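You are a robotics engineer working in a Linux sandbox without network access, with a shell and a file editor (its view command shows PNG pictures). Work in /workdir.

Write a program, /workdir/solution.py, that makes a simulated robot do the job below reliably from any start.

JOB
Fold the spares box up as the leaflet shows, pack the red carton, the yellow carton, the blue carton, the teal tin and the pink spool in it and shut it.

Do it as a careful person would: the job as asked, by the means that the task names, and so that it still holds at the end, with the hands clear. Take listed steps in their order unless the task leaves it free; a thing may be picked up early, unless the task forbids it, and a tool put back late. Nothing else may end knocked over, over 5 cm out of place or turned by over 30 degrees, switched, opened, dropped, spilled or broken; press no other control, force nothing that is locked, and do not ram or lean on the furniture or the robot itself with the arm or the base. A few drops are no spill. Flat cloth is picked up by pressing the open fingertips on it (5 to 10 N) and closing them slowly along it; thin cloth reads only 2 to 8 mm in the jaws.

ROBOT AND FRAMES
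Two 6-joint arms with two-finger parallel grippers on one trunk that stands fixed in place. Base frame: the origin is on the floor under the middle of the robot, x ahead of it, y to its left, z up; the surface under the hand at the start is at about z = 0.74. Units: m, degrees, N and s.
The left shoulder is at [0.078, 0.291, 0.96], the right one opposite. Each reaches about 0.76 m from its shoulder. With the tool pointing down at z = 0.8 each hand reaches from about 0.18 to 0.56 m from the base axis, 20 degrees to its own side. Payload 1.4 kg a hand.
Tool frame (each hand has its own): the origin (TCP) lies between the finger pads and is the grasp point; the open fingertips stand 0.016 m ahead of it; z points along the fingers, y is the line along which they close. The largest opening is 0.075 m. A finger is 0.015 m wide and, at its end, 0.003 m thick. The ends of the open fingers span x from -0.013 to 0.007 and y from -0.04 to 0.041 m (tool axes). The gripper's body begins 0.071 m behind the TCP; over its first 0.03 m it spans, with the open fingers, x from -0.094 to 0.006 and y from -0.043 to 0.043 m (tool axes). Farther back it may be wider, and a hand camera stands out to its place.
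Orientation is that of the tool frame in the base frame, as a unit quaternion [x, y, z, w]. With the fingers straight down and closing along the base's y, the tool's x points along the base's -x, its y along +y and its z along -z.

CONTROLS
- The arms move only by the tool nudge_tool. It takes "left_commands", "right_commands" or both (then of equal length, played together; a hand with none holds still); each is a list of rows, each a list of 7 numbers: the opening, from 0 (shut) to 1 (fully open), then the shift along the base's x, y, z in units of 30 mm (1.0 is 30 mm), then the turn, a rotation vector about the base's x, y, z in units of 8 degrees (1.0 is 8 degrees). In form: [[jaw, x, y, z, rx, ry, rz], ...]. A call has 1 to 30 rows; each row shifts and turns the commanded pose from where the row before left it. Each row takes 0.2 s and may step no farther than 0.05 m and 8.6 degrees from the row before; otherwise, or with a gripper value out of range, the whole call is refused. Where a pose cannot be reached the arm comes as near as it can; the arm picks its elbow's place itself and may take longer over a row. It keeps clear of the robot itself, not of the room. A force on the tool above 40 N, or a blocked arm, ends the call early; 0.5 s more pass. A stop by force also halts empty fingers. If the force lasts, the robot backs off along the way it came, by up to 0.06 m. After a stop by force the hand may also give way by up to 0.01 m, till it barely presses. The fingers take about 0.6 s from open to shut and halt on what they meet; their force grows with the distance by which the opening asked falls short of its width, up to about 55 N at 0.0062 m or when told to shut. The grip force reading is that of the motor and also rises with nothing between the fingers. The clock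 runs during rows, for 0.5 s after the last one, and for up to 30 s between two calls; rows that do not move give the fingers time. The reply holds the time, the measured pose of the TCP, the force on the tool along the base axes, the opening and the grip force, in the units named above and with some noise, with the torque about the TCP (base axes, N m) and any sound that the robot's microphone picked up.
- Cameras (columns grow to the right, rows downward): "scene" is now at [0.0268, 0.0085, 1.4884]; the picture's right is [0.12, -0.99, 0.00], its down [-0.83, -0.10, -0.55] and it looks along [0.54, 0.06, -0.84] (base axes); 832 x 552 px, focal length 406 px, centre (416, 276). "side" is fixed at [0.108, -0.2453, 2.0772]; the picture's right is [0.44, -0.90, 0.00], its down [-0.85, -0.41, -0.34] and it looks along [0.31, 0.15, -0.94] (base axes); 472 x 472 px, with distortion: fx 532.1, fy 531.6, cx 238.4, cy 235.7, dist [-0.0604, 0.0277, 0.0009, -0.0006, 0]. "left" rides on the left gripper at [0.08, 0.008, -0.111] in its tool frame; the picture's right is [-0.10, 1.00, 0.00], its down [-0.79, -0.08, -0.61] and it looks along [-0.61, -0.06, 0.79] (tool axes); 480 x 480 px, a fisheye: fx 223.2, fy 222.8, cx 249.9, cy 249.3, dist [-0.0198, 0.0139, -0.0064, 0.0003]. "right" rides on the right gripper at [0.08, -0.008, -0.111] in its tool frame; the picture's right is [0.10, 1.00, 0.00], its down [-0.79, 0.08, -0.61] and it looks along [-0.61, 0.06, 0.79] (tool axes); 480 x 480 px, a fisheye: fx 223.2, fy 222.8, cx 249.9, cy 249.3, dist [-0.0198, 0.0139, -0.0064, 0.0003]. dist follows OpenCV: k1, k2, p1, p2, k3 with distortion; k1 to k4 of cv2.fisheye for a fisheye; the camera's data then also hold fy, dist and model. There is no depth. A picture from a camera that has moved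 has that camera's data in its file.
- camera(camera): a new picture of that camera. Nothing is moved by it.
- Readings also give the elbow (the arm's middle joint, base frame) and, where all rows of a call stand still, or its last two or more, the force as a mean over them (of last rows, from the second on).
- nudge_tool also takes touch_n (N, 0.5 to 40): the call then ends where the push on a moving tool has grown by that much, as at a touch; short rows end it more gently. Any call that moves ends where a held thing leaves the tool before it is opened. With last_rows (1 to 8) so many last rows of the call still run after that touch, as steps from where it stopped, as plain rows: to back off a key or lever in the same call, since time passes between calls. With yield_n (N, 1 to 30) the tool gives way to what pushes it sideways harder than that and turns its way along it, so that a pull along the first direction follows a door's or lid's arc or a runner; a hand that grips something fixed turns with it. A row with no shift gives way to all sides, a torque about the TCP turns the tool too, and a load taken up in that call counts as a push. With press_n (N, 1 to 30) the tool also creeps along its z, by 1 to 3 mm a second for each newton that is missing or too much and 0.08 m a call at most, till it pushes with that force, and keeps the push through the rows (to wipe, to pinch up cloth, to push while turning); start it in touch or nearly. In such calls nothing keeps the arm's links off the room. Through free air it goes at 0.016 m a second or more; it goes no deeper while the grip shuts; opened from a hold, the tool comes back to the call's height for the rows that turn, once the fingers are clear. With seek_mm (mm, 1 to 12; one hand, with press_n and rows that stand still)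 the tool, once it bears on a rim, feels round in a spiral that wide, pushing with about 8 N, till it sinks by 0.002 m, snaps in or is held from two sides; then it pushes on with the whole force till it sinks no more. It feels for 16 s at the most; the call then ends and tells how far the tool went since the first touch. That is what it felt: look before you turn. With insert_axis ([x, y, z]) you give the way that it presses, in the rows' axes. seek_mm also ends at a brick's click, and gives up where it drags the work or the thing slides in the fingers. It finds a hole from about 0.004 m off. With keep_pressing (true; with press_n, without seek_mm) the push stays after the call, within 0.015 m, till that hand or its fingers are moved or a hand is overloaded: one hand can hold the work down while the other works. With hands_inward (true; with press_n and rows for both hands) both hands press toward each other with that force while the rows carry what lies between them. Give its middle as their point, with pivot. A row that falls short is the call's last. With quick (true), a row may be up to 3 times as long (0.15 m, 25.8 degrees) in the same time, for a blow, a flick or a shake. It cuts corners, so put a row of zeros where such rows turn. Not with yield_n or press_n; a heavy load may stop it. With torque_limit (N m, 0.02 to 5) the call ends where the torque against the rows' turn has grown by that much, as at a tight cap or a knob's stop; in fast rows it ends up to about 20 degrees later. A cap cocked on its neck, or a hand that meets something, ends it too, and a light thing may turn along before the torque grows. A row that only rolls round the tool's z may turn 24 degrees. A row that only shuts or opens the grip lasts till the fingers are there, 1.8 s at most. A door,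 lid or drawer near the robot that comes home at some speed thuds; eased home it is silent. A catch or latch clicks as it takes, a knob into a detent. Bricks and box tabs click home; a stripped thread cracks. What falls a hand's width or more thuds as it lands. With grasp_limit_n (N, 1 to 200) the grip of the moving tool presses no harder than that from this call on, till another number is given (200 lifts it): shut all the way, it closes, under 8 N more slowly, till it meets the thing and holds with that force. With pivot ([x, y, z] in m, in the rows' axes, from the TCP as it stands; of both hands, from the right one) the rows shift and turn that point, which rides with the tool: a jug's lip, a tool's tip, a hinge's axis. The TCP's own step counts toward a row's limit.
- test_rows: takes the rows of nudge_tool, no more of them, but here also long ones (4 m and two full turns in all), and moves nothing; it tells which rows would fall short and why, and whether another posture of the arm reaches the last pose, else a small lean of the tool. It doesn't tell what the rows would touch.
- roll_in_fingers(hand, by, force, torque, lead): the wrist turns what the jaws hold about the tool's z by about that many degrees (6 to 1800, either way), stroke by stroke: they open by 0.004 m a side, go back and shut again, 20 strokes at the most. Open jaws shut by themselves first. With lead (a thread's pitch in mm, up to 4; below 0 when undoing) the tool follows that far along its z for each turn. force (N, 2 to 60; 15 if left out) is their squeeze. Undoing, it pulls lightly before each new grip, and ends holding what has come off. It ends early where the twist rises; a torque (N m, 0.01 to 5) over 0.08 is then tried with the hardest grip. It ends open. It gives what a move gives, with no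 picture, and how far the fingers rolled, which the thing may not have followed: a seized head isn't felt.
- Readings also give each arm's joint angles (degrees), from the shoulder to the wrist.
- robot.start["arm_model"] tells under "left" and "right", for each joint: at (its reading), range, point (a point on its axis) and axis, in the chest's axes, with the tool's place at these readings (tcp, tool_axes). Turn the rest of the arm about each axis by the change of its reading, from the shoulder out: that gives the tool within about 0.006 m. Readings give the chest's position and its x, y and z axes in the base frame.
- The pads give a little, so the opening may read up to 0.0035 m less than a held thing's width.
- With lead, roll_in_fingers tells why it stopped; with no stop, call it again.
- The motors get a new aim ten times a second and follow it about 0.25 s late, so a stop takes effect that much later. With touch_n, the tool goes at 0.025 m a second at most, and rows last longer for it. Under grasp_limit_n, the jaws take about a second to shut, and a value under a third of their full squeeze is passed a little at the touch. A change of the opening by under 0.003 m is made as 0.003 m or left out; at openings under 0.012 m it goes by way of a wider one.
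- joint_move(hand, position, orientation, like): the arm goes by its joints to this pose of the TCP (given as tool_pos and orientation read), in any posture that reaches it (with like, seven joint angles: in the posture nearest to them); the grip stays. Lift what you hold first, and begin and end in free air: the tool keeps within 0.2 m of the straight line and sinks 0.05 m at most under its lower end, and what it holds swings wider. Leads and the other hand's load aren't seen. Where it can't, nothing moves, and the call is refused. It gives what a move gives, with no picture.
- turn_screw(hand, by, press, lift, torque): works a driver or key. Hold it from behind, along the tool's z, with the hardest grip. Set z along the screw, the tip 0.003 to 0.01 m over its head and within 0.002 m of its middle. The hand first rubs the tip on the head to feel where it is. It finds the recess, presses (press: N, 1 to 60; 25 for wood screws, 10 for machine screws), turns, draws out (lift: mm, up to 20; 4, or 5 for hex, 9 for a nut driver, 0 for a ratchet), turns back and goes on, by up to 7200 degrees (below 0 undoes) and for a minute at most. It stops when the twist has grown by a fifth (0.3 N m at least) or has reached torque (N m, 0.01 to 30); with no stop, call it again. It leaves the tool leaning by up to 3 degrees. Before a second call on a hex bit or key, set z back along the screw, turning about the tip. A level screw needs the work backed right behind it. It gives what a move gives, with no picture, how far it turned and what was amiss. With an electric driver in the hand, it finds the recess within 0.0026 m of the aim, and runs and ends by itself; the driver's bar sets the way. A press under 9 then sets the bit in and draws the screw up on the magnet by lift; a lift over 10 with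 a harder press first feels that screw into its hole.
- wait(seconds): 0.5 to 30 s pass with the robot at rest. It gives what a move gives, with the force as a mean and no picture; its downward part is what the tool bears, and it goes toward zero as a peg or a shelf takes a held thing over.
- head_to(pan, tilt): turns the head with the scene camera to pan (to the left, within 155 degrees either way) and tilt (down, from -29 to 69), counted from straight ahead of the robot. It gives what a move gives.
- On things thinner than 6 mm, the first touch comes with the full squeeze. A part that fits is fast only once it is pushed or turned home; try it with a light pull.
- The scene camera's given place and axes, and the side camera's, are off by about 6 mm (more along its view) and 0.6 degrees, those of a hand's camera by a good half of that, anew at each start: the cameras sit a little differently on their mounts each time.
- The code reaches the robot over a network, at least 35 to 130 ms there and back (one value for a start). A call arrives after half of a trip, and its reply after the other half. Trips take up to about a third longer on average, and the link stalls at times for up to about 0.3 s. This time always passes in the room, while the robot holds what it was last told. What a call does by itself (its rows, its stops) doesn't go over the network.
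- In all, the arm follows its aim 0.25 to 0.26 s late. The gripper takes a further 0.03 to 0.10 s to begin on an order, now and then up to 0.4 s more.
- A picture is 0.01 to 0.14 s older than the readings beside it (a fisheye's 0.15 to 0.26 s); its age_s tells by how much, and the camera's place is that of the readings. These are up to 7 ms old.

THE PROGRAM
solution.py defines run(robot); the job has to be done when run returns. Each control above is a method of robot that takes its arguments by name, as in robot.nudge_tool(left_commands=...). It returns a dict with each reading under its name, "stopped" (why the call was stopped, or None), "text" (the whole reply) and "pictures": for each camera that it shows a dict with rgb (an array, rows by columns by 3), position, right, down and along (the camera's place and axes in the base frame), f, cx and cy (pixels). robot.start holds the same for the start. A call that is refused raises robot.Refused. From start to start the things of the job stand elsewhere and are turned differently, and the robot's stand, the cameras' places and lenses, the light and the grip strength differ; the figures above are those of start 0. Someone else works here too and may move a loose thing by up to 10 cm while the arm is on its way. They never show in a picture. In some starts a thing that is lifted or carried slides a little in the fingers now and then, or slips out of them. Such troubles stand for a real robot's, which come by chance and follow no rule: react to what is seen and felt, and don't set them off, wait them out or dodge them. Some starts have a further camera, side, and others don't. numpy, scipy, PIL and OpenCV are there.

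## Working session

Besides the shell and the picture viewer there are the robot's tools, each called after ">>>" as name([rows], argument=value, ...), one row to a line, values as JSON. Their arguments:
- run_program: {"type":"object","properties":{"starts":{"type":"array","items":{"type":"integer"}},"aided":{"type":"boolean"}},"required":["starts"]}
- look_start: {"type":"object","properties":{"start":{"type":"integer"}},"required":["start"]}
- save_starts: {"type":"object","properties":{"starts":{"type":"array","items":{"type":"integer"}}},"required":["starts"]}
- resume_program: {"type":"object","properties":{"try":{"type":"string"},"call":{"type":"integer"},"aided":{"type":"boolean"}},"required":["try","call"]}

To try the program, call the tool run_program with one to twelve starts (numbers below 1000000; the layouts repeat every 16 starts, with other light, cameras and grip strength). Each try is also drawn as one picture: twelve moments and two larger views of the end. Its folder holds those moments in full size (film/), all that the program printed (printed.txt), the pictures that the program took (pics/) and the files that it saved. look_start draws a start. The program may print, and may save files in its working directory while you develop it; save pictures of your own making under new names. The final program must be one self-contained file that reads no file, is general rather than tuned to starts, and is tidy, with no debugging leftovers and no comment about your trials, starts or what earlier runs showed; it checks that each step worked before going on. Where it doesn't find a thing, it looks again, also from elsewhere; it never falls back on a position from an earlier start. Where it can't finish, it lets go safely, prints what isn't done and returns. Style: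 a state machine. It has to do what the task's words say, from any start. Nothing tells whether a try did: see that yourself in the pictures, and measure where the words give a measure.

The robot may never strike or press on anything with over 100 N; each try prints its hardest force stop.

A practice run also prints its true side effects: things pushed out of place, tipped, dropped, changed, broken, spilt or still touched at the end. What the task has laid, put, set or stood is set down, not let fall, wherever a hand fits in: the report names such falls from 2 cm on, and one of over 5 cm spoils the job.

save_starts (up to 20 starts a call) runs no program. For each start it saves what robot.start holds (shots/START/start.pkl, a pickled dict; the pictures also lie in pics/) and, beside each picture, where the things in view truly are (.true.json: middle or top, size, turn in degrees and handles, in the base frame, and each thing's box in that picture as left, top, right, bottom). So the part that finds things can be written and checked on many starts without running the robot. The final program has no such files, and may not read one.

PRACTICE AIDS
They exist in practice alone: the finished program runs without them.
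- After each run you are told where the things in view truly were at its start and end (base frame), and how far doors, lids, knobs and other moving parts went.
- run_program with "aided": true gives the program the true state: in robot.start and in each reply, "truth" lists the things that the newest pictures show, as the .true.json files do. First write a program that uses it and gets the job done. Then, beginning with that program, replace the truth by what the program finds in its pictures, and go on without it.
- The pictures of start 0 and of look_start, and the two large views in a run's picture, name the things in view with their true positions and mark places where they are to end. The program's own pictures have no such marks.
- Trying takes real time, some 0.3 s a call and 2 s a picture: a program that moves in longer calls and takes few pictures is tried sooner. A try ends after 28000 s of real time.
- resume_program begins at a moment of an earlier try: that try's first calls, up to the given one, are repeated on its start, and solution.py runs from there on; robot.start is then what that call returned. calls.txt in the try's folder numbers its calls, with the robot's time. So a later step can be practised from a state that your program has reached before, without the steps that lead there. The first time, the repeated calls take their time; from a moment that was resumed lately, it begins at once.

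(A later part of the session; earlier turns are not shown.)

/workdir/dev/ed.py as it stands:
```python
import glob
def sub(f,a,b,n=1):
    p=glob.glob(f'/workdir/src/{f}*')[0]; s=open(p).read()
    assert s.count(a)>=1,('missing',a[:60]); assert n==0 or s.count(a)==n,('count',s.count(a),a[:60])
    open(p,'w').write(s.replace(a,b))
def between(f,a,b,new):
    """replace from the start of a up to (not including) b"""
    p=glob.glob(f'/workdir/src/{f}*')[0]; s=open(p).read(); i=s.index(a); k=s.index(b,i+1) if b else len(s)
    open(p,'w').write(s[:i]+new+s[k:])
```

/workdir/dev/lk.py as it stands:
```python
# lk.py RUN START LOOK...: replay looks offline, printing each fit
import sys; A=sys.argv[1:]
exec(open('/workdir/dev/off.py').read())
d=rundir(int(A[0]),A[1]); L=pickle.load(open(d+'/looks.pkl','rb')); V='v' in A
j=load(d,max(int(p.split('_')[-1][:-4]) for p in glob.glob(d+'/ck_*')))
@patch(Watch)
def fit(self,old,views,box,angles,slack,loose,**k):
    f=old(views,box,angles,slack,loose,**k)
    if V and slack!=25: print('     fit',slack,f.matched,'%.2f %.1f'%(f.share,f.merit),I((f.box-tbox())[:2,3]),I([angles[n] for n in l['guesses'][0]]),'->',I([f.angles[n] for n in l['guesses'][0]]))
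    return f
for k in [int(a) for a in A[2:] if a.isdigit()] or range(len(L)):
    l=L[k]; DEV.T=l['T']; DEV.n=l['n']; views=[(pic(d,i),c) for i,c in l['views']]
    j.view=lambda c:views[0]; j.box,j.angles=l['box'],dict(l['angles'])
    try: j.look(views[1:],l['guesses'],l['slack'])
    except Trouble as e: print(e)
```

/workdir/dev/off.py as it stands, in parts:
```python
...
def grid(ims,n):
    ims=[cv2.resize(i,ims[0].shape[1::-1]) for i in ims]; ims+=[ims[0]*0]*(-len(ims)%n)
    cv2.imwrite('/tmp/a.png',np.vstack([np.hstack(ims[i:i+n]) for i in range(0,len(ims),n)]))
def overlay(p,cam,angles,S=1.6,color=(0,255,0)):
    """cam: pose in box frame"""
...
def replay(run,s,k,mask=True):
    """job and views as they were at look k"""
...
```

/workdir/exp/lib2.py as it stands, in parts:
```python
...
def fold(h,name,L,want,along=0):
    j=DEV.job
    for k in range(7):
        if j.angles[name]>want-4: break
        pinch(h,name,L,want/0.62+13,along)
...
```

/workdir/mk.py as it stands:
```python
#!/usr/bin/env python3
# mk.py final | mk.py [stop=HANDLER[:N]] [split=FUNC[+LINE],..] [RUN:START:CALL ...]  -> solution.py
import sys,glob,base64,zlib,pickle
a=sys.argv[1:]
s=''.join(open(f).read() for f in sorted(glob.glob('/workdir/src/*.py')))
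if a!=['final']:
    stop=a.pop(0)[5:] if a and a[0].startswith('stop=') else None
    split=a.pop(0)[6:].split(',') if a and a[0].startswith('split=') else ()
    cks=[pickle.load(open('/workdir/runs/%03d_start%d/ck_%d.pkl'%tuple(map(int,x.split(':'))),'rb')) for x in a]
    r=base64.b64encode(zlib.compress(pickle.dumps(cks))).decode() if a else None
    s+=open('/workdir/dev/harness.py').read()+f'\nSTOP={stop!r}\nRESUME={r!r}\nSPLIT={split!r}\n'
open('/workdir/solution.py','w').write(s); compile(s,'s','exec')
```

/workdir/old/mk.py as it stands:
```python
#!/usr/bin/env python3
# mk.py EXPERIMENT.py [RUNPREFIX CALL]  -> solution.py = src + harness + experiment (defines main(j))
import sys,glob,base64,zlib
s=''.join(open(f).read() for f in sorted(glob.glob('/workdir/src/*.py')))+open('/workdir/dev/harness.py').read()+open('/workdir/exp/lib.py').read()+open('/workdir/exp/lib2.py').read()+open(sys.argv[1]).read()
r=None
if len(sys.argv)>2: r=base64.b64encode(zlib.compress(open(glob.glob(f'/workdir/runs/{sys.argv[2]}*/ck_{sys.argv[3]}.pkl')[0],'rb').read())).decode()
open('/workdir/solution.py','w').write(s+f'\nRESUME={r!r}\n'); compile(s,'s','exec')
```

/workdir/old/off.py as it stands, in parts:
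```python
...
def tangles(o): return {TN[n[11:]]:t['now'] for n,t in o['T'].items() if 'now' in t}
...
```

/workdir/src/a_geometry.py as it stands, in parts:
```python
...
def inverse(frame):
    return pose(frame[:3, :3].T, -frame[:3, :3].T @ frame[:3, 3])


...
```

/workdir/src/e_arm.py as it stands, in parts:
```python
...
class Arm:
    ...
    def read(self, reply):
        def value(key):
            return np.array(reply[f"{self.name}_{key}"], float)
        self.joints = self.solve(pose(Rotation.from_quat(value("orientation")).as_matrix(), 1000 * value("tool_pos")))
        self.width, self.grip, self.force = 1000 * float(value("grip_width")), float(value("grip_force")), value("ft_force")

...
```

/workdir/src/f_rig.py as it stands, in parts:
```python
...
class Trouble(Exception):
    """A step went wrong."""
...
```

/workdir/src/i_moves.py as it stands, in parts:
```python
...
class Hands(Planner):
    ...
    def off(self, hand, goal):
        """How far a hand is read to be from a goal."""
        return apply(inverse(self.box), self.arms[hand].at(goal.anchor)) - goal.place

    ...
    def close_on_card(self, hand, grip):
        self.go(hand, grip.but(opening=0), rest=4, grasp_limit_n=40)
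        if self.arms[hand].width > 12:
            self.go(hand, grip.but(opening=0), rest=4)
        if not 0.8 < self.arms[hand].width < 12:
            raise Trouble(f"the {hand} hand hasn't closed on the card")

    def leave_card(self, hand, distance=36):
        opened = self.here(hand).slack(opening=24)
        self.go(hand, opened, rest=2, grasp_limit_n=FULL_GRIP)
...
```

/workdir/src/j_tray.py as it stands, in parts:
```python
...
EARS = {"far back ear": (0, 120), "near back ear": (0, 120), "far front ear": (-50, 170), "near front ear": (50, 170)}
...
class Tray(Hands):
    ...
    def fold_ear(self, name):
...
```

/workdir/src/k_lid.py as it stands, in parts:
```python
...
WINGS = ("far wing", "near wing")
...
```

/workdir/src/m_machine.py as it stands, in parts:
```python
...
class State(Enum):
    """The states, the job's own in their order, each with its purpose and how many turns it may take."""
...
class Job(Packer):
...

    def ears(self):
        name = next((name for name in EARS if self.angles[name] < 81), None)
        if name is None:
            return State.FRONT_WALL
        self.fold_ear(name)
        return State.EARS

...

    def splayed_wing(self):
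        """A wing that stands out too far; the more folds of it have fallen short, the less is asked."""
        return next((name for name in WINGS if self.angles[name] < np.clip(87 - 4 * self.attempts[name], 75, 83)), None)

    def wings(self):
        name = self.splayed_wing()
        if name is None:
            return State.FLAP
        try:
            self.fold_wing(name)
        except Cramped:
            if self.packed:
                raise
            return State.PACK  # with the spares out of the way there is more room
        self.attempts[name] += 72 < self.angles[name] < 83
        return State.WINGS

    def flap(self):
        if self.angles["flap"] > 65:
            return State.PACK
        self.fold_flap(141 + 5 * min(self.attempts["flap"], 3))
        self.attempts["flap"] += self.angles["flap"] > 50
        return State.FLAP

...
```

```bash
cd /workdir; python3 dev/lk.py 94 21 v 18 21 24 2>&1 | cut -c1-140; cat > /tmp/v.py <<'E'
exec(open('/workdir/dev/off.py').read())
j,V,L=replay(94,21,18)
ang={**L['angles'],**tangles(L['T'])}
ims=[overlay(p,inverse(L['after'])@c,None) for p,c in V]+[overlay(p,inverse(L['after'])@c,ang) for p,c in V]
grid(ims,len(V))
E
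python3 /tmp/v.py; sed -n '/^class Fit/,/^def /p' src/d_fit.py; sed -n '/def review/,/def /p;/def expect/,/def /p;/def confirm/,/def /p' src/i_moves.py
```

```text
     fit 5 233 0.97 97.9 [3 2] [86 89] -> [80 89]
     fit 0 229 0.97 97.7 [3 2] [86 89] -> [80 89]
     fit 0 231 0.95 97.2 [3 2] [67 89] -> [71 89]
     fit 0 225 0.93 93.2 [3 2] [47 89] -> [44 89]
     fit 0 225 0.94 93.8 [3 2] [28 89] -> [28 89]
     fit 0 226 0.94 94.6 [3 2] [8 89] -> [10 89]
     fit 0 227 0.93 95.3 [3 2] [-12 89] -> [-8 89]
     fit 0 234 0.97 99.2 [3 2] [-31 89] -> [-33 89]
     fit 0 230 0.96 97.8 [3 2] [77 89] -> [77 89]
     fit 2 233 0.97 100.6 [3 2] [-33 89] -> [-34 89]
# 192 look 0 233 0.97 d[0 0 0] err[3 2 0] BEf -34(86) Sf 89(88) 1s
     fit 12 239 0.90 120.2 [3 2] [86 89] -> [88 89]
     fit 7 239 0.91 118.2 [3 2] [86 89] -> [87 89]
     fit 7 240 0.91 120.5 [3 2] [66 89] -> [70 89]
     fit 7 238 0.89 118.8 [3 2] [46 89] -> [48 89]
     fit 7 236 0.88 116.5 [3 2] [26 89] -> [28 89]
     fit 7 238 0.87 114.2 [3 2] [6 89] -> [6 89]
     fit 7 245 0.89 122.6 [3 2] [-14 89] -> [-22 89]
     fit 7 244 0.90 122.6 [3 2] [-34 89] -> [-32 89]
     fit 7 240 0.90 118.6 [3 2] [77 89] -> [71 89]
     fit 2 241 0.90 117.9 [3 2] [-32 89] -> [-33 89]
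# 214 look 1 241 0.90 d[0 0 0] err[3 2 0] BEf -33(86) Sf 89(88) 1s
     fit 12 238 0.88 116.9 [3 2] [86 89] -> [86 88]
     fit 7 238 0.89 120.1 [3 2] [86 89] -> [86 88]
     fit 7 241 0.90 121.7 [3 2] [67 89] -> [70 88]
     fit 7 243 0.89 123.7 [3 2] [47 89] -> [48 88]
     fit 7 240 0.87 119.7 [3 2] [27 89] -> [27 88]
     fit 7 243 0.87 119.5 [3 2] [7 89] -> [6 88]
     fit 7 242 0.88 121.7 [3 2] [-13 89] -> [-28 88]
     fit 7 244 0.88 120.6 [3 2] [-33 89] -> [-34 88]
     fit 7 244 0.90 124.2 [3 2] [77 89] -> [71 88]
     fit 2 240 0.90 120.2 [3 2] [71 88] -> [71 88]
# 237 look 2 240 0.90 d[0 0 0] err[3 2 0] BEf 71(86) Sf 88(88) 1s
class Fit:
    """Finds the parameters at which the blank's lines best lie on those of some pictures.

    model(x) gives the cameras' poses in the box frame and the crease angles; spread is how far
    each parameter is expected to lie from zero.
    """

    def __init__(self, pictures, model, spread, panels=NAMES, passes=((45, 1.0), (20, 0.4), (5, 0))):
        self.pictures, self.model, self.spread, self.panels = pictures, model, np.asarray(spread, float), panels
        self.x = np.zeros(len(spread))
        self.random = np.random.default_rng(0)
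        self.matched, self.share, self.merit = 0, 0.0, -np.inf
        for reach, breadth in passes:
            if not self.linearise(reach):
                break
            if breadth:
                self.search(breadth)
            else:
                self.polish()
        self.cameras, self.angles = model(self.x)

    def linearise(self, reach):
        cameras, angles = self.model(self.x)
        self.evidence = [Evidence(p, c, angles, reach, self.panels) for p, c in zip(self.pictures, cameras)]
        self.scores = np.vstack([e.scores for e in self.evidence])
        self.offsets = self.evidence[0].offsets
        columns = []
        for step in np.diag(self.spread * 0.01):
            cameras, angles = self.model(self.x + step)
            columns.append(np.concatenate([e.shifts(c, angles) for e, c in zip(self.evidence, cameras)]) / 0.01)
        self.slopes = np.array(columns).T
        return len(self.scores) >= 3

    def search(self, breadth):
        """Cross-entropy search, with the scores blurred as far as the candidates still scatter; then along single lines."""
        now = self.x / self.spread
        mean, cover = np.zeros(len(now)), np.eye(len(now)) * breadth ** 2
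        rows = np.arange(len(self.scores))
        widths = vec(0.7, 1.5, 3, 6)
        blurred = np.array([ndimage.gaussian_filter1d(ndimage.maximum_filter1d(
            self.scores, 1 + 2 * int(w), axis=1), w / Evidence.STEP * 0.6, axis=1) for w in widths])

        def ranked(tries, scores):
            columns = np.clip((tries @ self.slopes.T - self.offsets[0]) / Evidence.STEP + 0.5, 0, len(self.offsets) - 1)
            return tries[np.argsort(0.25 * ((tries + now) ** 2).sum(1) - scores[rows, columns.astype(int)].sum(1))]
        for _ in range(14 * (len(now) > 1)):
            tries = self.random.multivariate_normal(mean, cover, 1200, method="cholesky")
            level = np.abs(np.log((tries[:99] @ self.slopes.T).std(0)[:, None] * 0.35 / widths + 1e-9)).argmin(1)
            best = ranked(tries, blurred[level, rows])[:60]
            mean, cover = best.mean(0), 0.75 * np.cov(best.T) + 0.25 * cover
        loose = np.linalg.inv(self.slopes.T @ self.slopes + np.eye(len(now)))
        for line in [*np.eye(len(now)), *unit(loose), *np.eye(len(now))]:
            mean = ranked(mean + np.linspace(-3, 3, 101)[:, None] * line, blurred[0])[0]
        self.x = (now + mean) * self.spread

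    def polish(self):
        """Robust least squares on the nearest peaks."""
        now, step = self.x / self.spread, np.zeros(len(self.x))
        scores = np.maximum(self.scores, 1e-3)
        for width in (2.0, 1.5, 1.0, 1.0):
            shifts = self.slopes @ step
            top = (scores * np.exp(-0.5 * ((self.offsets - shifts[:, None]) / (2 * width)) ** 2)).argmax(1)
            near = scores * (np.abs(self.offsets - self.offsets[top, None]) < 1.6)
            peaks, strength = near ** 6 @ self.offsets / (near ** 6).sum(1), near.max(1)
            weight = strength / (1 + ((peaks - shifts) / width) ** 2) ** 2
            normal = (self.slopes.T * weight) @ self.slopes / 0.7 ** 2 + np.eye(len(now))
            step = np.linalg.solve(normal, self.slopes.T @ (weight * peaks) / 0.7 ** 2 - now)
        self.x = (now + step) * self.spread
        hits = (np.abs(peaks - self.slopes @ step) < 1.5) & (strength > 0.15)
        clear = np.concatenate([e.clear[:, len(self.offsets) // 2] for e in self.evidence]) | hits
        self.matched, self.share = int(hits.sum()), hits.sum() / max(1, clear.sum())
        found = np.where(np.abs(self.offsets - (self.slopes @ step)[:, None]) < 0.8, self.scores, -0.2).max(1)
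        self.merit = (found - 0.2 * clear).sum() - 0.1 * ((now + step) ** 2).sum()


def top_view(picture, camera, height, origin, size, pitch):
    def confirm(self, hand, *names):
        """A last look from near by before a hand closes in."""
        before, held = self.box, not self.is_parked(other(hand))
        self.look([self.view(hand)], [{name: self.angles[name] for name in names}], 2.5 if held else 5, held)
        if self.moved_by(before) > 20:
            raise Trouble("the box has been moved")

    def moved_by(self, before):
    def expect(self, outcome, *mishaps):
        """Notes how some creases may stand after the next move: as meant, anywhere short of that, or as after a mishap."""
        count = 2 + int(max(abs(angle - self.angles[name]) for name, angle in outcome.items()) / 22)
        self.guesses = [{name: angle + share * (self.angles[name] - angle) for name, angle in outcome.items()}
                        for share in np.linspace(0, 1, count)] + [{**outcome, **mishap} for mishap in mishaps]

    def review(self, *hands, slack=5):
    def review(self, *hands, slack=5):
        """Takes both hands away and sees what a move has done; a hand that is named has a look on its way."""
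        views = []
        for hand in hands:
            self.rise(hand)
            if self.headroom(other(hand)) > -10:
                with suppress(Cramped, Shortfall):
                    self.park(other(hand))
            views.append(self.view(hand))
        self.park(*HANDS)
        self.look(views, self.guesses, slack)
        self.guesses = [{}]

    def settle(self, hand, goal):
```

View /tmp/a.png

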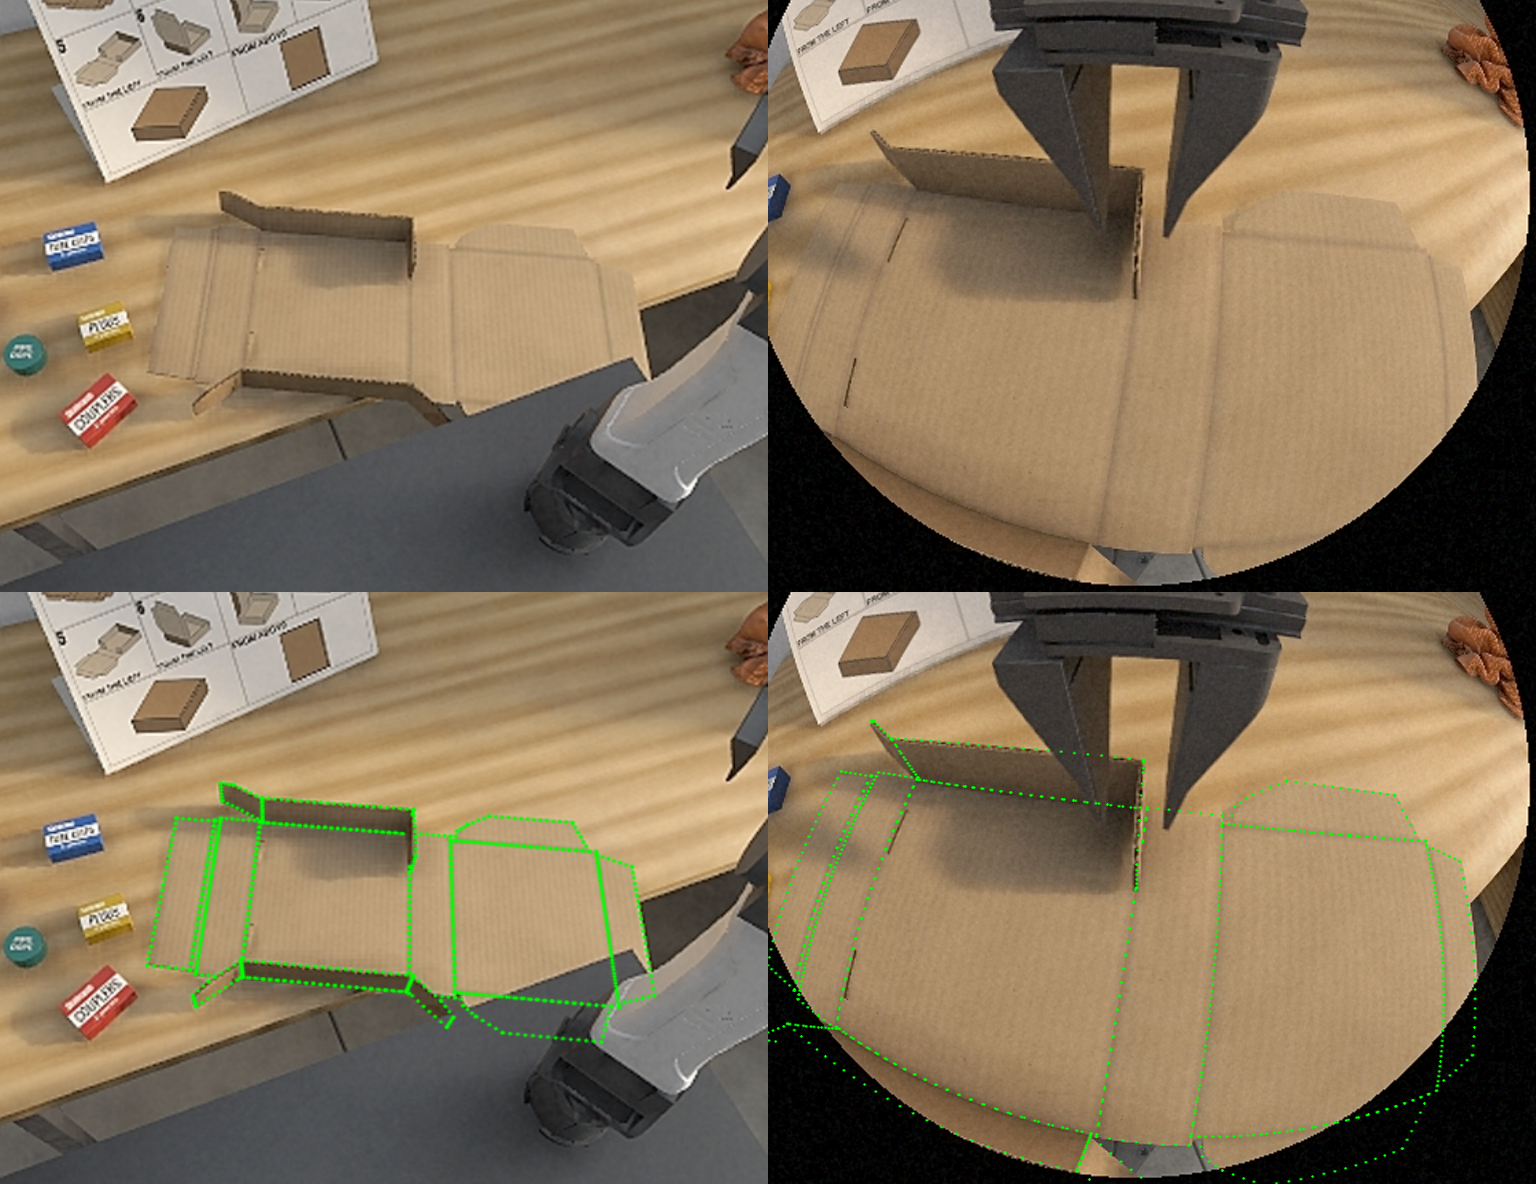

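```bash
cd /workdir; python3 - <<'E'
exec(open('/workdir/dev/ed.py').read())
sub('i_','''        if not 0.8 < self.arms[hand].width < 12:
            raise Trouble(f"the {hand} hand hasn't closed on the card")

    def leave_card(self, hand, distance=36):
''','''        if not self.holds_card(hand):
            raise Trouble(f"the {hand} hand hasn't closed on the card")

    def holds_card(self, hand):
        return 0.8 < self.arms[hand].width < 12

    def leave_card(self, hand, distance=36):
        """Lets go after a fold. Card that is still in the jaws has come along, which leaves only the likeliest outcomes."""
        if self.holds_card(hand):
            self.guesses = self.guesses[:2]
''')
sub('m_','''        name = next((name for name in EARS if self.angles[name] < 81), None)
        if name is None:
            return State.FRONT_WALL
        self.fold_ear(name)
''','''        name = self.splayed(EARS, 81)
        if name is None:
            return State.FRONT_WALL
        self.fold_ear(name)
        self.attempts[name] += 68 < self.angles[name] < 81
''')
between('m_','    def splayed_wing','    def wings','')
sub('m_','''    def ears(self):''','''    def splayed(self, names, least):
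        """A part that stands out too far; the more folds of it have fallen just short, the less is asked."""
        return next((name for name in names if self.angles[name] < least - np.clip(4 * self.attempts[name] - 4, 0, 8)), None)

    def ears(self):''')
sub('m_','self.splayed_wing()','self.splayed(WINGS, 83)',2)
E
grep -n "leave_card" src/*.py; cat dev/fakeall.sh; dev/fakeall.sh 0 2>&1 | tail -5 | cut -c1-300
```

```text
src/i_moves.py:179:    def leave_card(self, hand, distance=36):
src/j_tray.py:224:        self.leave_card("right")
src/k_lid.py:84:        self.leave_card("right", 55)
src/k_lid.py:120:        self.leave_card("right")
#!/bin/bash
cd /workdir; L=${@:-0 1 2 3 4 5 6 7 8 9 10 11 12 13 14 15}
echo $L | tr ' ' '\n' | xargs -P2 -I{} sh -c 'python3 dev/fake.py {} 2>&1 | tail -2 | cut -c1-200 | tr "\n" " "; echo' | sort -n
The box is folded, packed and shut. 0 [514 -141] SHUT calls 481 t=1444 cpu 130 
```

```bash
cd /workdir; for r in 89 94; do ./sm $r | grep -o "^[0-9]*:\|[A-Za-z]*-\?[0-9]*([-0-9]*)" | tr '\n' ' '; echo; done
```

```text
12: WT73(79) WT85(91) IW95(88) 13: Sn71(87) WT73(80) IW105(99) 21: BEf93(86) FEn13(19) IW7(13) WT75(80) IW105(99) L77(69) 24: 25: WT9(3) IW9(17) WT8(3) IW9(17) WT10(3) IW8(17) Fl79(91) 26: 27: WT83(89) IW97(90) 3: WT77(83) IW103(96) 30: FW36(52) WT23(1) IW23(16) FW46(52) WT14(1) FW41(52) WT20(1) FW41(52) WT23(1) FW40(52) WT24(1) FW41(52) WT26(1) FW40(52) WT27(1) IW10(16) FW38(52) WT29(1) FW40(52) WT30(1) IW6(16) 36: WT8(2) IW105(100) WT84(89) IW96(90) 38: WT75(81) IW104(98) WT85(90) IW94(89) Fl83(75) 39: BEf90(85) FEf94(86) FEn75(87) FEn78(88) FEn79(88) FEn83(88) IW23(15) FW38(52) WT21(1) IW23(16) FW34(52) WT23(1) IW28(16) FW33(52) WT24(1) IW28(16) FW33(52) WT24(1) IW28(16) FW30(52) WT26(1) IW32(16) FW39(52) WT34(1) IW45(16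) FW39(48) WT34(47) IW45(13) FW48(42) WT22(39) IW23(13) WT77(90) IW101(89) 
12: WT76(84) IW102(95) WT85(91) IW94(88) Fl84(75) 14: BEf72(86) IW9(14) WT82(90) IW101(89) 21: BEf-34(86) BEf-33(86) BEf71(86) BEf83(89) IW9(14) L84(43) Fl92(85) L83(63) 24: 25: BEf94(87) 26: 30: IW-4(13) WT79(89) IW100(90) 36: WT84(89) IW95(90) Fl89(74) BW81(88) L90(82) 38: FEf93(86) IW89(102) WT81(90) Wf90(85) Fl60(75) 39: BEn81(86) FEf94(86) FEn89(84) IW21(14) Fl62(92) 
```

```bash
cd /workdir; python3 - <<'E'
exec(open('/workdir/dev/ed.py').read())
sub('i_','''    def leave_card(self, hand, distance=36):
        """Lets go after a fold. Card that is still in the jaws has come along, which leaves only the likeliest outcomes."""
        if self.holds_card(hand):
            self.guesses = self.guesses[:2]
''','''    def end_fold(self, hand):
        """Card that is still in the jaws after a fold has come along, which leaves only the likeliest outcomes."""
        if self.holds_card(hand):
            self.guesses = self.guesses[:2]
        self.leave_card(hand)

    def leave_card(self, hand, distance=36):
''')
sub('j_','self.leave_card("right")','self.end_fold("right")')
sub('k_','self.leave_card("right")\n','self.end_fold("right")\n')
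sub('m_','141 + 5 * min(self.attempts["flap"], 3)','141 + 5 * np.clip(self.attempts["flap"] - 1, 0, 3)')
E
dev/fakeall.sh 1 2 2>&1 | tail -5 | cut -c1-300; ./mk.py
```

```text
The box is folded, packed and shut. 1 [468 -151] SHUT calls 479 t=1420 cpu 133 
The box is folded, packed and shut. 2 [495 -96] SHUT calls 483 t=1433 cpu 128 
```

>>> run_program(starts=[16,17,18,19,43,29,31,32,33,34,35,47], aided=true)

```text
start 16: the program ran to its end; ended at 1569 s after 665 calls; force stops 0; side effects: none; picture: runs/097_start16/film.png
truly, at the start (base frame, m): spares box middle [0.514, -0.141, 0.741], turned 178.0 degrees; red carton middle [0.42, 0.109, 0.751], turned -93.0 degrees; spares box inside top [0.514, -0.143, 0.743], turned 178.0 degrees; yellow carton middle [0.506, 0.129, 0.751], turned -91.0 degrees; blue carton middle [0.632, 0.176, 0.751], turned -105.0 degrees; teal tin middle [0.469, 0.219, 0.751], turned -87.0 degrees; pink spool middle [0.538, 0.212, 0.748], turned -97.0 degrees; spares box right front ear middle [0.393, -0.019, 0.741], turned to -0.0 degrees (shut 90.0, open 0.0); spares box right side middle [0.388, -0.136, 0.741], turned to 0.0 degrees (shut 90.0, open 0.0); spares box right back ear middle [0.384, -0.252, 0.741], turned to 0.0 degrees (shut 90.0, open 0.0); spares box front wall middle [0.519, -0.025, 0.741], turned to -0.0 degrees (shut 90.0, open 0.0); spares box wall top middle [0.52, 0.003, 0.741], turned to -0.0 degrees (shut 90.0, open 0.0); spares box inner wall middle [0.521, 0.03, 0.741], turned to 0.0 degrees (shut 90.0, open 0.0); spares box back wall middle [0.51, -0.257, 0.741], turned to -0.0 degrees (shut 90.0, open 0.0); spares box right lid wing middle [0.39, -0.367, 0.741], turned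 to 0.0 degrees (shut 90.0, open 0.0); spares box left front ear middle [0.645, -0.028, 0.741], turned to -0.0 degrees (shut 90.0, open 0.0)
truly, at the end (base frame, m): spares box middle [0.432, -0.087, 0.741], turned 167.0 degrees; red carton middle [0.442, -0.054, 0.754], turned -103.0 degrees; spares box inside top [0.432, -0.089, 0.743], turned 167.0 degrees; yellow carton middle [0.384, -0.044, 0.754], turned -101.0 degrees; blue carton middle [0.499, -0.073, 0.754], turned -101.0 degrees; teal tin middle [0.381, -0.116, 0.754], turned -158.0 degrees; pink spool middle [0.457, -0.135, 0.751], turned -160.0 degrees
truly, parts that move: spares box right front ear turns from 90 (shut) to 0 (open) degrees: -0 at the start, -78.9 to 155.1 on the way, 89.6 at the end; spares box right side turns from 90 (shut) to 0 (open) degrees: 0 at the start, 0 to 161.5 on the way, 89.5 at the end; spares box right back ear turns from 90 (shut) to 0 (open) degrees: 0 at the start, -78.9 to 161.5 on the way, 89.6 at the end; spares box front wall turns from 90 (shut) to 0 (open) degrees: -0 at the start, -2.8 to 90.6 on the way, 89.4 at the end; spares box wall top turns from 90 (shut) to 0 (open) degrees: -0 at the start, -0.4 to 97.2 on the way, 89.6 at the end; spares box inner wall turns from 90 (shut) to 0 (open) degrees: 0 at the start, 0 to 101.6 on the way, 89.5 at the end; spares box back wall turns from 90 (shut) to 0 (open) degrees: -0 at the start, -0.5 to 90.5 on the way, 89.7 at the end; spares box right lid wing turns from 90 (shut) to 0 (open) degrees: 0 at the start, -0.3 to 157.1 on the way, 90.5 at the end
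The box is folded, packed and shut.

start 17: the program ran to its end; ended at 2658 s after 1354 calls; force stops 0; side effects: none; picture: runs/097_start17/film.png
truly, at the start (base frame, m): spares box middle [0.468, -0.151, 0.741], turned -179.0 degrees; red carton middle [0.32, 0.16, 0.751], turned -66.0 degrees; spares box inside top [0.468, -0.153, 0.743], turned -179.0 degrees; yellow carton middle [0.444, 0.179, 0.751], turned -77.0 degrees; blue carton middle [0.558, 0.137, 0.751], turned -65.0 degrees; teal tin middle [0.356, 0.261, 0.751], turned -65.0 degrees; pink spool middle [0.491, 0.278, 0.748], turned -62.0 degrees; spares box right front ear middle [0.339, -0.036, 0.741], turned to -0.0 degrees (shut 90.0, open 0.0); spares box right side middle [0.341, -0.154, 0.741], turned to 0.0 degrees (shut 90.0, open 0.0); spares box front wall middle [0.465, -0.035, 0.741], turned to -0.0 degrees (shut 90.0, open 0.0); spares box wall top middle [0.465, -0.007, 0.741], turned to -0.0 degrees (shut 90.0, open 0.0); spares box inner wall middle [0.464, 0.021, 0.741], turned to 0.0 degrees (shut 90.0, open 0.0); spares box right back ear middle [0.344, -0.269, 0.741], turned to 0.0 degrees (shut 90.0, open 0.0); spares box back wall middle [0.47, -0.267, 0.741], turned to -0.0 degrees (shut 90.0, open 0.0); spares box left front ear middle [0.591, -0.031, 0.741], turned to -0.0 degrees (shut 90.0, open 0.0); spares box left side middle [0.594, -0.148, 0.741], turned to 0.0 degrees (shut 90.0, open 0.0)
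truly, at the end (base frame, m): spares box middle [0.4, -0.181, 0.741], turned 177.0 degrees; red carton middle [0.409, -0.15, 0.754], turned -96.0 degrees; spares box inside top [0.4, -0.183, 0.743], turned 177.0 degrees; yellow carton middle [0.342, -0.14, 0.754], turned -93.0 degrees; blue carton middle [0.464, -0.149, 0.754], turned -91.0 degrees; teal tin middle [0.354, -0.22, 0.754], turned -119.0 degrees; pink spool middle [0.437, -0.223, 0.751], turned -119.0 degrees; spares box right lid wing middle [0.299, -0.26, 0.863], turned to 89.4 degrees (shut 90.0, open 0.0); spares box lid middle [0.395, -0.284, 0.864], turned to 51.6 degrees (shut 90.0, open 0.0); spares box lid flap middle [0.397, -0.247, 0.959], turned to 43.7 degrees (shut 90.0, open 0.0); spares box right back ear middle [0.321, -0.268, 0.766], turned to 86.5 degrees (shut 90.0, open 0.0); spares box back wall middle [0.395, -0.288, 0.761], turned to 51.5 degrees (shut 90.0, open 0.0); spares box left lid wing middle [0.493, -0.269, 0.863], turned to 88.5 degrees (shut 90.0, open 0.0); spares box left back ear middle [0.47, -0.274, 0.766], turned to 86.4 degrees (shut 90.0, open 0.0); spares box right side middle [0.298, -0.177, 0.766], turned to 89.2 degrees (shut 90.0, open 0.0)
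truly, parts that move: spares box right front ear turns from 90 (shut) to 0 (open) degrees: -0 at the start, -78.9 to 155.3 on the way, 89.6 at the end; spares box right side turns from 90 (shut) to 0 (open) degrees: 0 at the start, 0 to 161.8 on the way, 89.2 at the end; spares box front wall turns from 90 (shut) to 0 (open) degrees: -0 at the start, -3 to 90.5 on the way, 89.4 at the end; spares box wall top turns from 90 (shut) to 0 (open) degrees: -0 at the start, -0.2 to 98 on the way, 86.6 at the end; spares box inner wall turns from 90 (shut) to 0 (open) degrees: 0 at the start, 0 to 108.4 on the way, 92.6 at the end; spares box right back ear turns from 90 (shut) to 0 (open) degrees: 0 at the start, -78.9 to 159.7 on the way, 86.5 at the end; spares box back wall turns from 90 (shut) to 0 (open) degrees: -0 at the start, -1 to 90.5 on the way, 51.5 at the end; spares box left front ear turns from 90 (shut) to 0 (open) degrees: -0 at the start, -76.9 to 159.7 on the way, 89.6 at the end
Trouble while shutting the lid: the flap doesn't go into the box
Trouble while shutting the lid: the box doesn't look as it should
Trouble while shutting the lid: the flap doesn't go into the box
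Trouble while shutting the lid: the flap doesn't go into the box
Trouble while shutting the lid: the flap doesn't go into the box
Trouble while shutting the lid: the flap doesn't go into the box
Trouble while shutting the lid: the flap doesn't go into the box
Trouble while shutting the lid: the flap doesn't go into the box
Trouble while shutting the lid: the flap doesn't go into the box
Trouble while shutting the lid: the flap doesn't go into the box
Not done: shutting the lid

start 18: the program ran to its end; ended at 1732 s after 742 calls; force stops 0; side effects: none; picture: runs/097_start18/film.png
truly, at the start (base frame, m): spares box middle [0.495, -0.096, 0.741], turned -175.0 degrees; red carton middle [0.392, 0.191, 0.751], turned -72.0 degrees; spares box inside top [0.495, -0.098, 0.743], turned -175.0 degrees; yellow carton middle [0.468, 0.182, 0.751], turned -104.0 degrees; blue carton middle [0.556, 0.165, 0.751], turned -125.0 degrees; teal tin middle [0.44, 0.273, 0.751], turned -89.0 degrees; pink spool middle [0.574, 0.274, 0.748], turned -110.0 degrees; spares box right side middle [0.369, -0.107, 0.741], turned to 0.0 degrees (shut 90.0, open 0.0); spares box right front ear middle [0.359, 0.01, 0.741], turned to -0.0 degrees (shut 90.0, open 0.0); spares box right back ear middle [0.379, -0.222, 0.741], turned to 0.0 degrees (shut 90.0, open 0.0); spares box front wall middle [0.485, 0.02, 0.741], turned to -0.0 degrees (shut 90.0, open 0.0); spares box back wall middle [0.505, -0.212, 0.741], turned to -0.0 degrees (shut 90.0, open 0.0); spares box wall top middle [0.482, 0.048, 0.741], turned to -0.0 degrees (shut 90.0, open 0.0); spares box inner wall middle [0.48, 0.075, 0.741], turned to 0.0 degrees (shut 90.0, open 0.0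); spares box right lid wing middle [0.399, -0.335, 0.741], turned to 0.0 degrees (shut 90.0, open 0.0); spares box lid middle [0.514, -0.322, 0.741], turned to 0.0 degrees (shut 90.0, open 0.0)
truly, at the end (base frame, m): spares box middle [0.363, -0.065, 0.741], turned -169.0 degrees; red carton middle [0.36, -0.033, 0.754], turned -77.0 degrees; spares box inside top [0.364, -0.067, 0.743], turned -169.0 degrees; yellow carton middle [0.3, -0.046, 0.754], turned 101.0 degrees; blue carton middle [0.416, -0.025, 0.754], turned -81.0 degrees; teal tin middle [0.327, -0.112, 0.754], turned -160.0 degrees; pink spool middle [0.405, -0.1, 0.751], turned -154.0 degrees
truly, parts that move: spares box right side turns from 90 (shut) to 0 (open) degrees: 0 at the start, 0 to 161.5 on the way, 89.5 at the end; spares box right front ear turns from 90 (shut) to 0 (open) degrees: -0 at the start, -78.9 to 157.1 on the way, 89.6 at the end; spares box right back ear turns from 90 (shut) to 0 (open) degrees: 0 at the start, -77.2 to 160.9 on the way, 89.5 at the end; spares box front wall turns from 90 (shut) to 0 (open) degrees: -0 at the start, -1.8 to 90.5 on the way, 89.4 at the end; spares box back wall turns from 90 (shut) to 0 (open) degrees: -0 at the start, -0.5 to 90.5 on the way, 88.5 at the end; spares box wall top turns from 90 (shut) to 0 (open) degrees: -0 at the start, -0.2 to 98.2 on the way, 88 at the end; spares box inner wall turns from 90 (shut) to 0 (open) degrees: 0 at the start, 0 to 108.3 on the way, 91.1 at the end; spares box right lid wing turns from 90 (shut) to 0 (open) degrees: 0 at the start, -0.5 to 157.8 on the way, 90 at the end
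The box is folded, packed and shut.

start 19: the program ran to its end; ended at 2169 s after 940 calls; force stops 1, the hardest at 40 N; side effects: none; picture: runs/097_start19/film.png
truly, at the start (base frame, m): spares box middle [0.398, -0.148, 0.741], turned 167.0 degrees; red carton middle [0.271, 0.108, 0.751], turned -90.0 degrees; spares box inside top [0.398, -0.149, 0.743], turned 167.0 degrees; yellow carton middle [0.364, 0.141, 0.751], turned -80.0 degrees; blue carton middle [0.513, 0.09, 0.751], turned -108.0 degrees; teal tin middle [0.359, 0.225, 0.751], turned -117.0 degrees; pink spool middle [0.44, 0.189, 0.748], turned -122.0 degrees; spares box right side middle [0.275, -0.118, 0.741], turned to 0.0 degrees (shut 90.0, open 0.0); spares box right front ear middle [0.303, -0.004, 0.741], turned to -0.0 degrees (shut 90.0, open 0.0); spares box right back ear middle [0.249, -0.231, 0.741], turned to 0.0 degrees (shut 90.0, open 0.0); spares box inner wall middle [0.438, 0.019, 0.741], turned to 0.0 degrees (shut 90.0, open 0.0); spares box front wall middle [0.425, -0.034, 0.741], turned to -0.0 degrees (shut 90.0, open 0.0); spares box wall top middle [0.432, -0.007, 0.741], turned to -0.0 degrees (shut 90.0, open 0.0); spares box back wall middle [0.371, -0.261, 0.741], turned to -0.0 degrees (shut 90.0, open 0.0); spares box right lid wing middle [0.231, -0.345, 0.741], turned to 0.0 degrees (shut 90.0, open 0.0); spares box left side middle [0.521, -0.177, 0.741], turned to 0.0 degrees (shut 90.0, open 0.0)
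truly, at the end (base frame, m): spares box middle [0.362, -0.196, 0.741], turned -149.0 degrees; red carton middle [0.35, -0.167, 0.754], turned -61.0 degrees; spares box inside top [0.363, -0.197, 0.743], turned -149.0 degrees; yellow carton middle [0.296, -0.197, 0.754], turned -60.0 degrees; blue carton middle [0.399, -0.135, 0.754], turned -59.0 degrees; teal tin middle [0.347, -0.252, 0.754], turned -147.0 degrees; pink spool middle [0.418, -0.213, 0.751], turned -139.0 degrees; spares box right lid wing middle [0.334, -0.337, 0.864], turned to 93.3 degrees (shut 90.0, open 0.0); spares box lid flap middle [0.423, -0.299, 0.967], turned to 11.6 degrees (shut 90.0, open 0.0); spares box right side middle [0.274, -0.247, 0.766], turned to 89.1 degrees (shut 90.0, open 0.0); spares box wall top middle [0.317, -0.119, 0.791], turned to 85.1 degrees (shut 90.0, open 0.0); spares box lid middle [0.426, -0.304, 0.861], turned to 49.4 degrees (shut 90.0, open 0.0); spares box right back ear middle [0.344, -0.311, 0.766], turned to 85.5 degrees (shut 90.0, open 0.0); spares box inner wall middle [0.319, -0.123, 0.767], turned to 94.1 degrees (shut 90.0, open 0.0); spares box front wall middle [0.315, -0.117, 0.766], turned to 89.4 degrees (shut 90.0, open 0.0)
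truly, parts that move: spares box right side turns from 90 (shut) to 0 (open) degrees: 0 at the start, 0 to 161.3 on the way, 89.1 at the end; spares box right front ear turns from 90 (shut) to 0 (open) degrees: -0 at the start, -78.9 to 156.5 on the way, 89.6 at the end; spares box right back ear turns from 90 (shut) to 0 (open) degrees: 0 at the start, -78.9 to 159.6 on the way, 85.5 at the end; spares box inner wall turns from 90 (shut) to 0 (open) degrees: 0 at the start, 0 to 109.8 on the way, 94.1 at the end; spares box front wall turns from 90 (shut) to 0 (open) degrees: -0 at the start, -2 to 90.7 on the way, 89.4 at the end; spares box wall top turns from 90 (shut) to 0 (open) degrees: -0 at the start, -0.4 to 97.3 on the way, 85.1 at the end; spares box back wall turns from 90 (shut) to 0 (open) degrees: -0 at the start, -1.3 to 90.5 on the way, 41.8 at the end; spares box right lid wing turns from 90 (shut) to 0 (open) degrees: 0 at the start, -0.1 to 160.1 on the way, 93.3 at the end
Trouble while rolling the inner wall over: stopped in row 18 (left hand): the held thing left the tool; the commanded pose is now the measured one
Trouble while packing the spares: the red carton isn't where it was seen
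Trouble while shutting the lid: the box doesn't look as it should
Trouble while shutting the lid: the box doesn't look as it should
Trouble while shutting the lid: the box doesn't look as it should
Trouble while shutting the lid: spares are still to be seen
Trouble while folding the flap: a hand fell short of its way
Trouble while getting the hands clear: a hand fell short of its way
Trouble while getting the hands clear: a hand fell short of its way
Trouble while getting the hands clear: the right hand can't reach its place
Trouble while getting the hands clear: the right hand can't reach its place
Not done: folding the flap, packing the spares, shutting the lid

start 43: the program ran to its end; ended at 1765 s after 748 calls; force stops 0; side effects: none; picture: runs/097_start43/film.png
truly, at the start (base frame, m): spares box middle [0.44, -0.161, 0.741], turned -179.0 degrees; red carton middle [0.283, 0.11, 0.751], turned -91.0 degrees; spares box inside top [0.44, -0.162, 0.743], turned -179.0 degrees; yellow carton middle [0.372, 0.091, 0.751], turned -105.0 degrees; blue carton middle [0.527, 0.086, 0.751], turned -97.0 degrees; teal tin middle [0.365, 0.165, 0.751], turned -97.0 degrees; pink spool middle [0.477, 0.172, 0.748], turned -100.0 degrees; spares box right front ear middle [0.311, -0.046, 0.741], turned to -0.0 degrees (shut 90.0, open 0.0); spares box right side middle [0.313, -0.163, 0.741], turned to 0.0 degrees (shut 90.0, open 0.0); spares box front wall middle [0.437, -0.044, 0.741], turned to -0.0 degrees (shut 90.0, open 0.0); spares box wall top middle [0.437, -0.017, 0.741], turned to -0.0 degrees (shut 90.0, open 0.0); spares box inner wall middle [0.436, 0.011, 0.741], turned to 0.0 degrees (shut 90.0, open 0.0); spares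 box right back ear middle [0.316, -0.279, 0.741], turned to 0.0 degrees (shut 90.0, open 0.0); spares box back wall middle [0.442, -0.277, 0.741], turned to -0.0 degrees (shut 90.0, open 0.0); spares box left front ear middle [0.563, -0.041, 0.741], turned to -0.0 degrees (shut 90.0, open 0.0); spares box left side middle [0.566, -0.158, 0.741], turned to 0.0 degrees (shut 90.0, open 0.0)
truly, at the end (base frame, m): spares box middle [0.379, -0.086, 0.741], turned -173.0 degrees; red carton middle [0.381, -0.055, 0.754], turned -87.0 degrees; yellow carton middle [0.318, -0.063, 0.754], turned 97.0 degrees; blue carton middle [0.434, -0.045, 0.754], turned -84.0 degrees; teal tin middle [0.344, -0.133, 0.754], turned -137.0 degrees; pink spool middle [0.421, -0.123, 0.751], turned -141.0 degrees; spares box right back ear middle [0.316, -0.183, 0.766], turned to 89.4 degrees (shut 90.0, open 0.0)
truly, parts that move: spares box right front ear turns from 90 (shut) to 0 (open) degrees: -0 at the start, -78.9 to 158.4 on the way, 89.6 at the end; spares box right side turns from 90 (shut) to 0 (open) degrees: 0 at the start, 0 to 161.3 on the way, 89.6 at the end; spares box front wall turns from 90 (shut) to 0 (open) degrees: -0 at the start, -2.6 to 90.5 on the way, 89.4 at the end; spares box wall top turns from 90 (shut) to 0 (open) degrees: -0 at the start, -0.4 to 97.9 on the way, 86.8 at the end; spares box inner wall turns from 90 (shut) to 0 (open) degrees: 0 at the start, 0 to 110.6 on the way, 92.4 at the end; spares box right back ear turns from 90 (shut) to 0 (open) degrees: 0 at the start, -78.9 to 161.6 on the way, 89.4 at the end; spares box back wall turns from 90 (shut) to 0 (open) degrees: -0 at the start, -1.5 to 90.5 on the way, 87.6 at the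 end; spares box left front ear turns from 90 (shut) to 0 (open) degrees: -0 at the start, -76.8 to 162.5 on the way, 89.6 at the end
The box is folded, packed and shut.

start 29: the program ran to its end; ended at 1730 s after 743 calls; force stops 0; side effects: none; picture: runs/097_start29/film.png
truly, at the start (base frame, m): spares box middle [0.452, -0.198, 0.741], turned 168.0 degrees; red carton middle [0.317, 0.13, 0.751], turned -77.0 degrees; spares box inside top [0.451, -0.2, 0.743], turned 168.0 degrees; yellow carton middle [0.456, 0.123, 0.751], turned -89.0 degrees; blue carton middle [0.563, 0.09, 0.751], turned -109.0 degrees; teal tin middle [0.412, 0.198, 0.751], turned -73.0 degrees; pink spool middle [0.49, 0.212, 0.748], turned -100.0 degrees; spares box right side middle [0.328, -0.172, 0.741], turned to 0.0 degrees (shut 90.0, open 0.0); spares box right front ear middle [0.353, -0.057, 0.741], turned to -0.0 degrees (shut 90.0, open 0.0); spares box right back ear middle [0.304, -0.285, 0.741], turned to 0.0 degrees (shut 90.0, open 0.0); spares box front wall middle [0.476, -0.085, 0.741], turned to -0.0 degrees (shut 90.0, open 0.0); spares box wall top middle [0.482, -0.057, 0.741], turned to -0.0 degrees (shut 90.0, open 0.0); spares box inner wall middle [0.487, -0.03, 0.741], turned to 0.0 degrees (shut 90.0, open 0.0); spares box back wall middle [0.428, -0.312, 0.741], turned to -0.0 degrees (shut 90.0, open 0.0); spares box right lid wing middle [0.29, -0.4, 0.741], turned to 0.0 degrees (shut 90.0, open 0.0); spares box left side middle [0.575, -0.225, 0.741], turned to 0.0 degrees (shut 90.0, open 0.0)
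truly, at the end (base frame, m): spares box middle [0.383, -0.073, 0.741], turned -174.0 degrees; red carton middle [0.382, -0.039, 0.754], turned -87.0 degrees; spares box inside top [0.383, -0.074, 0.743], turned -174.0 degrees; yellow carton middle [0.323, -0.046, 0.754], turned -84.0 degrees; blue carton middle [0.44, -0.034, 0.754], turned -85.0 degrees; teal tin middle [0.347, -0.119, 0.754], turned -121.0 degrees; pink spool middle [0.423, -0.11, 0.751], turned -149.0 degrees; spares box right back ear middle [0.318, -0.168, 0.766], turned to 89.6 degrees (shut 90.0, open 0.0)
truly, parts that move: spares box right side turns from 90 (shut) to 0 (open) degrees: 0 at the start, 0 to 161.3 on the way, 89.4 at the end; spares box right front ear turns from 90 (shut) to 0 (open) degrees: -0 at the start, -78.9 to 155.9 on the way, 89.6 at the end; spares box right back ear turns from 90 (shut) to 0 (open) degrees: 0 at the start, -78.9 to 160.8 on the way, 89.6 at the end; spares box front wall turns from 90 (shut) to 0 (open) degrees: -0 at the start, -2.5 to 90.8 on the way, 89.4 at the end; spares box wall top turns from 90 (shut) to 0 (open) degrees: -0 at the start, -0.4 to 97.2 on the way, 86.8 at the end; spares box inner wall turns from 90 (shut) to 0 (open) degrees: 0 at the start, 0 to 110.8 on the way, 92.3 at the end; spares box back wall turns from 90 (shut) to 0 (open) degrees: -0 at the start, -0.9 to 90.5 on the way, 89.7 at the end; spares box right lid wing turns from 90 (shut) to 0 (open) degrees: 0 at the start, 0 to 158.9 on the way, 91 at the end
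Trouble while packing the spares: the red carton isn't where it was seen
The box is folded, packed and shut.

start 31: the program ran to its end; ended at 1645 s after 701 calls; force stops 1, the hardest at 40 N; side effects: none; picture: runs/097_start31/film.png
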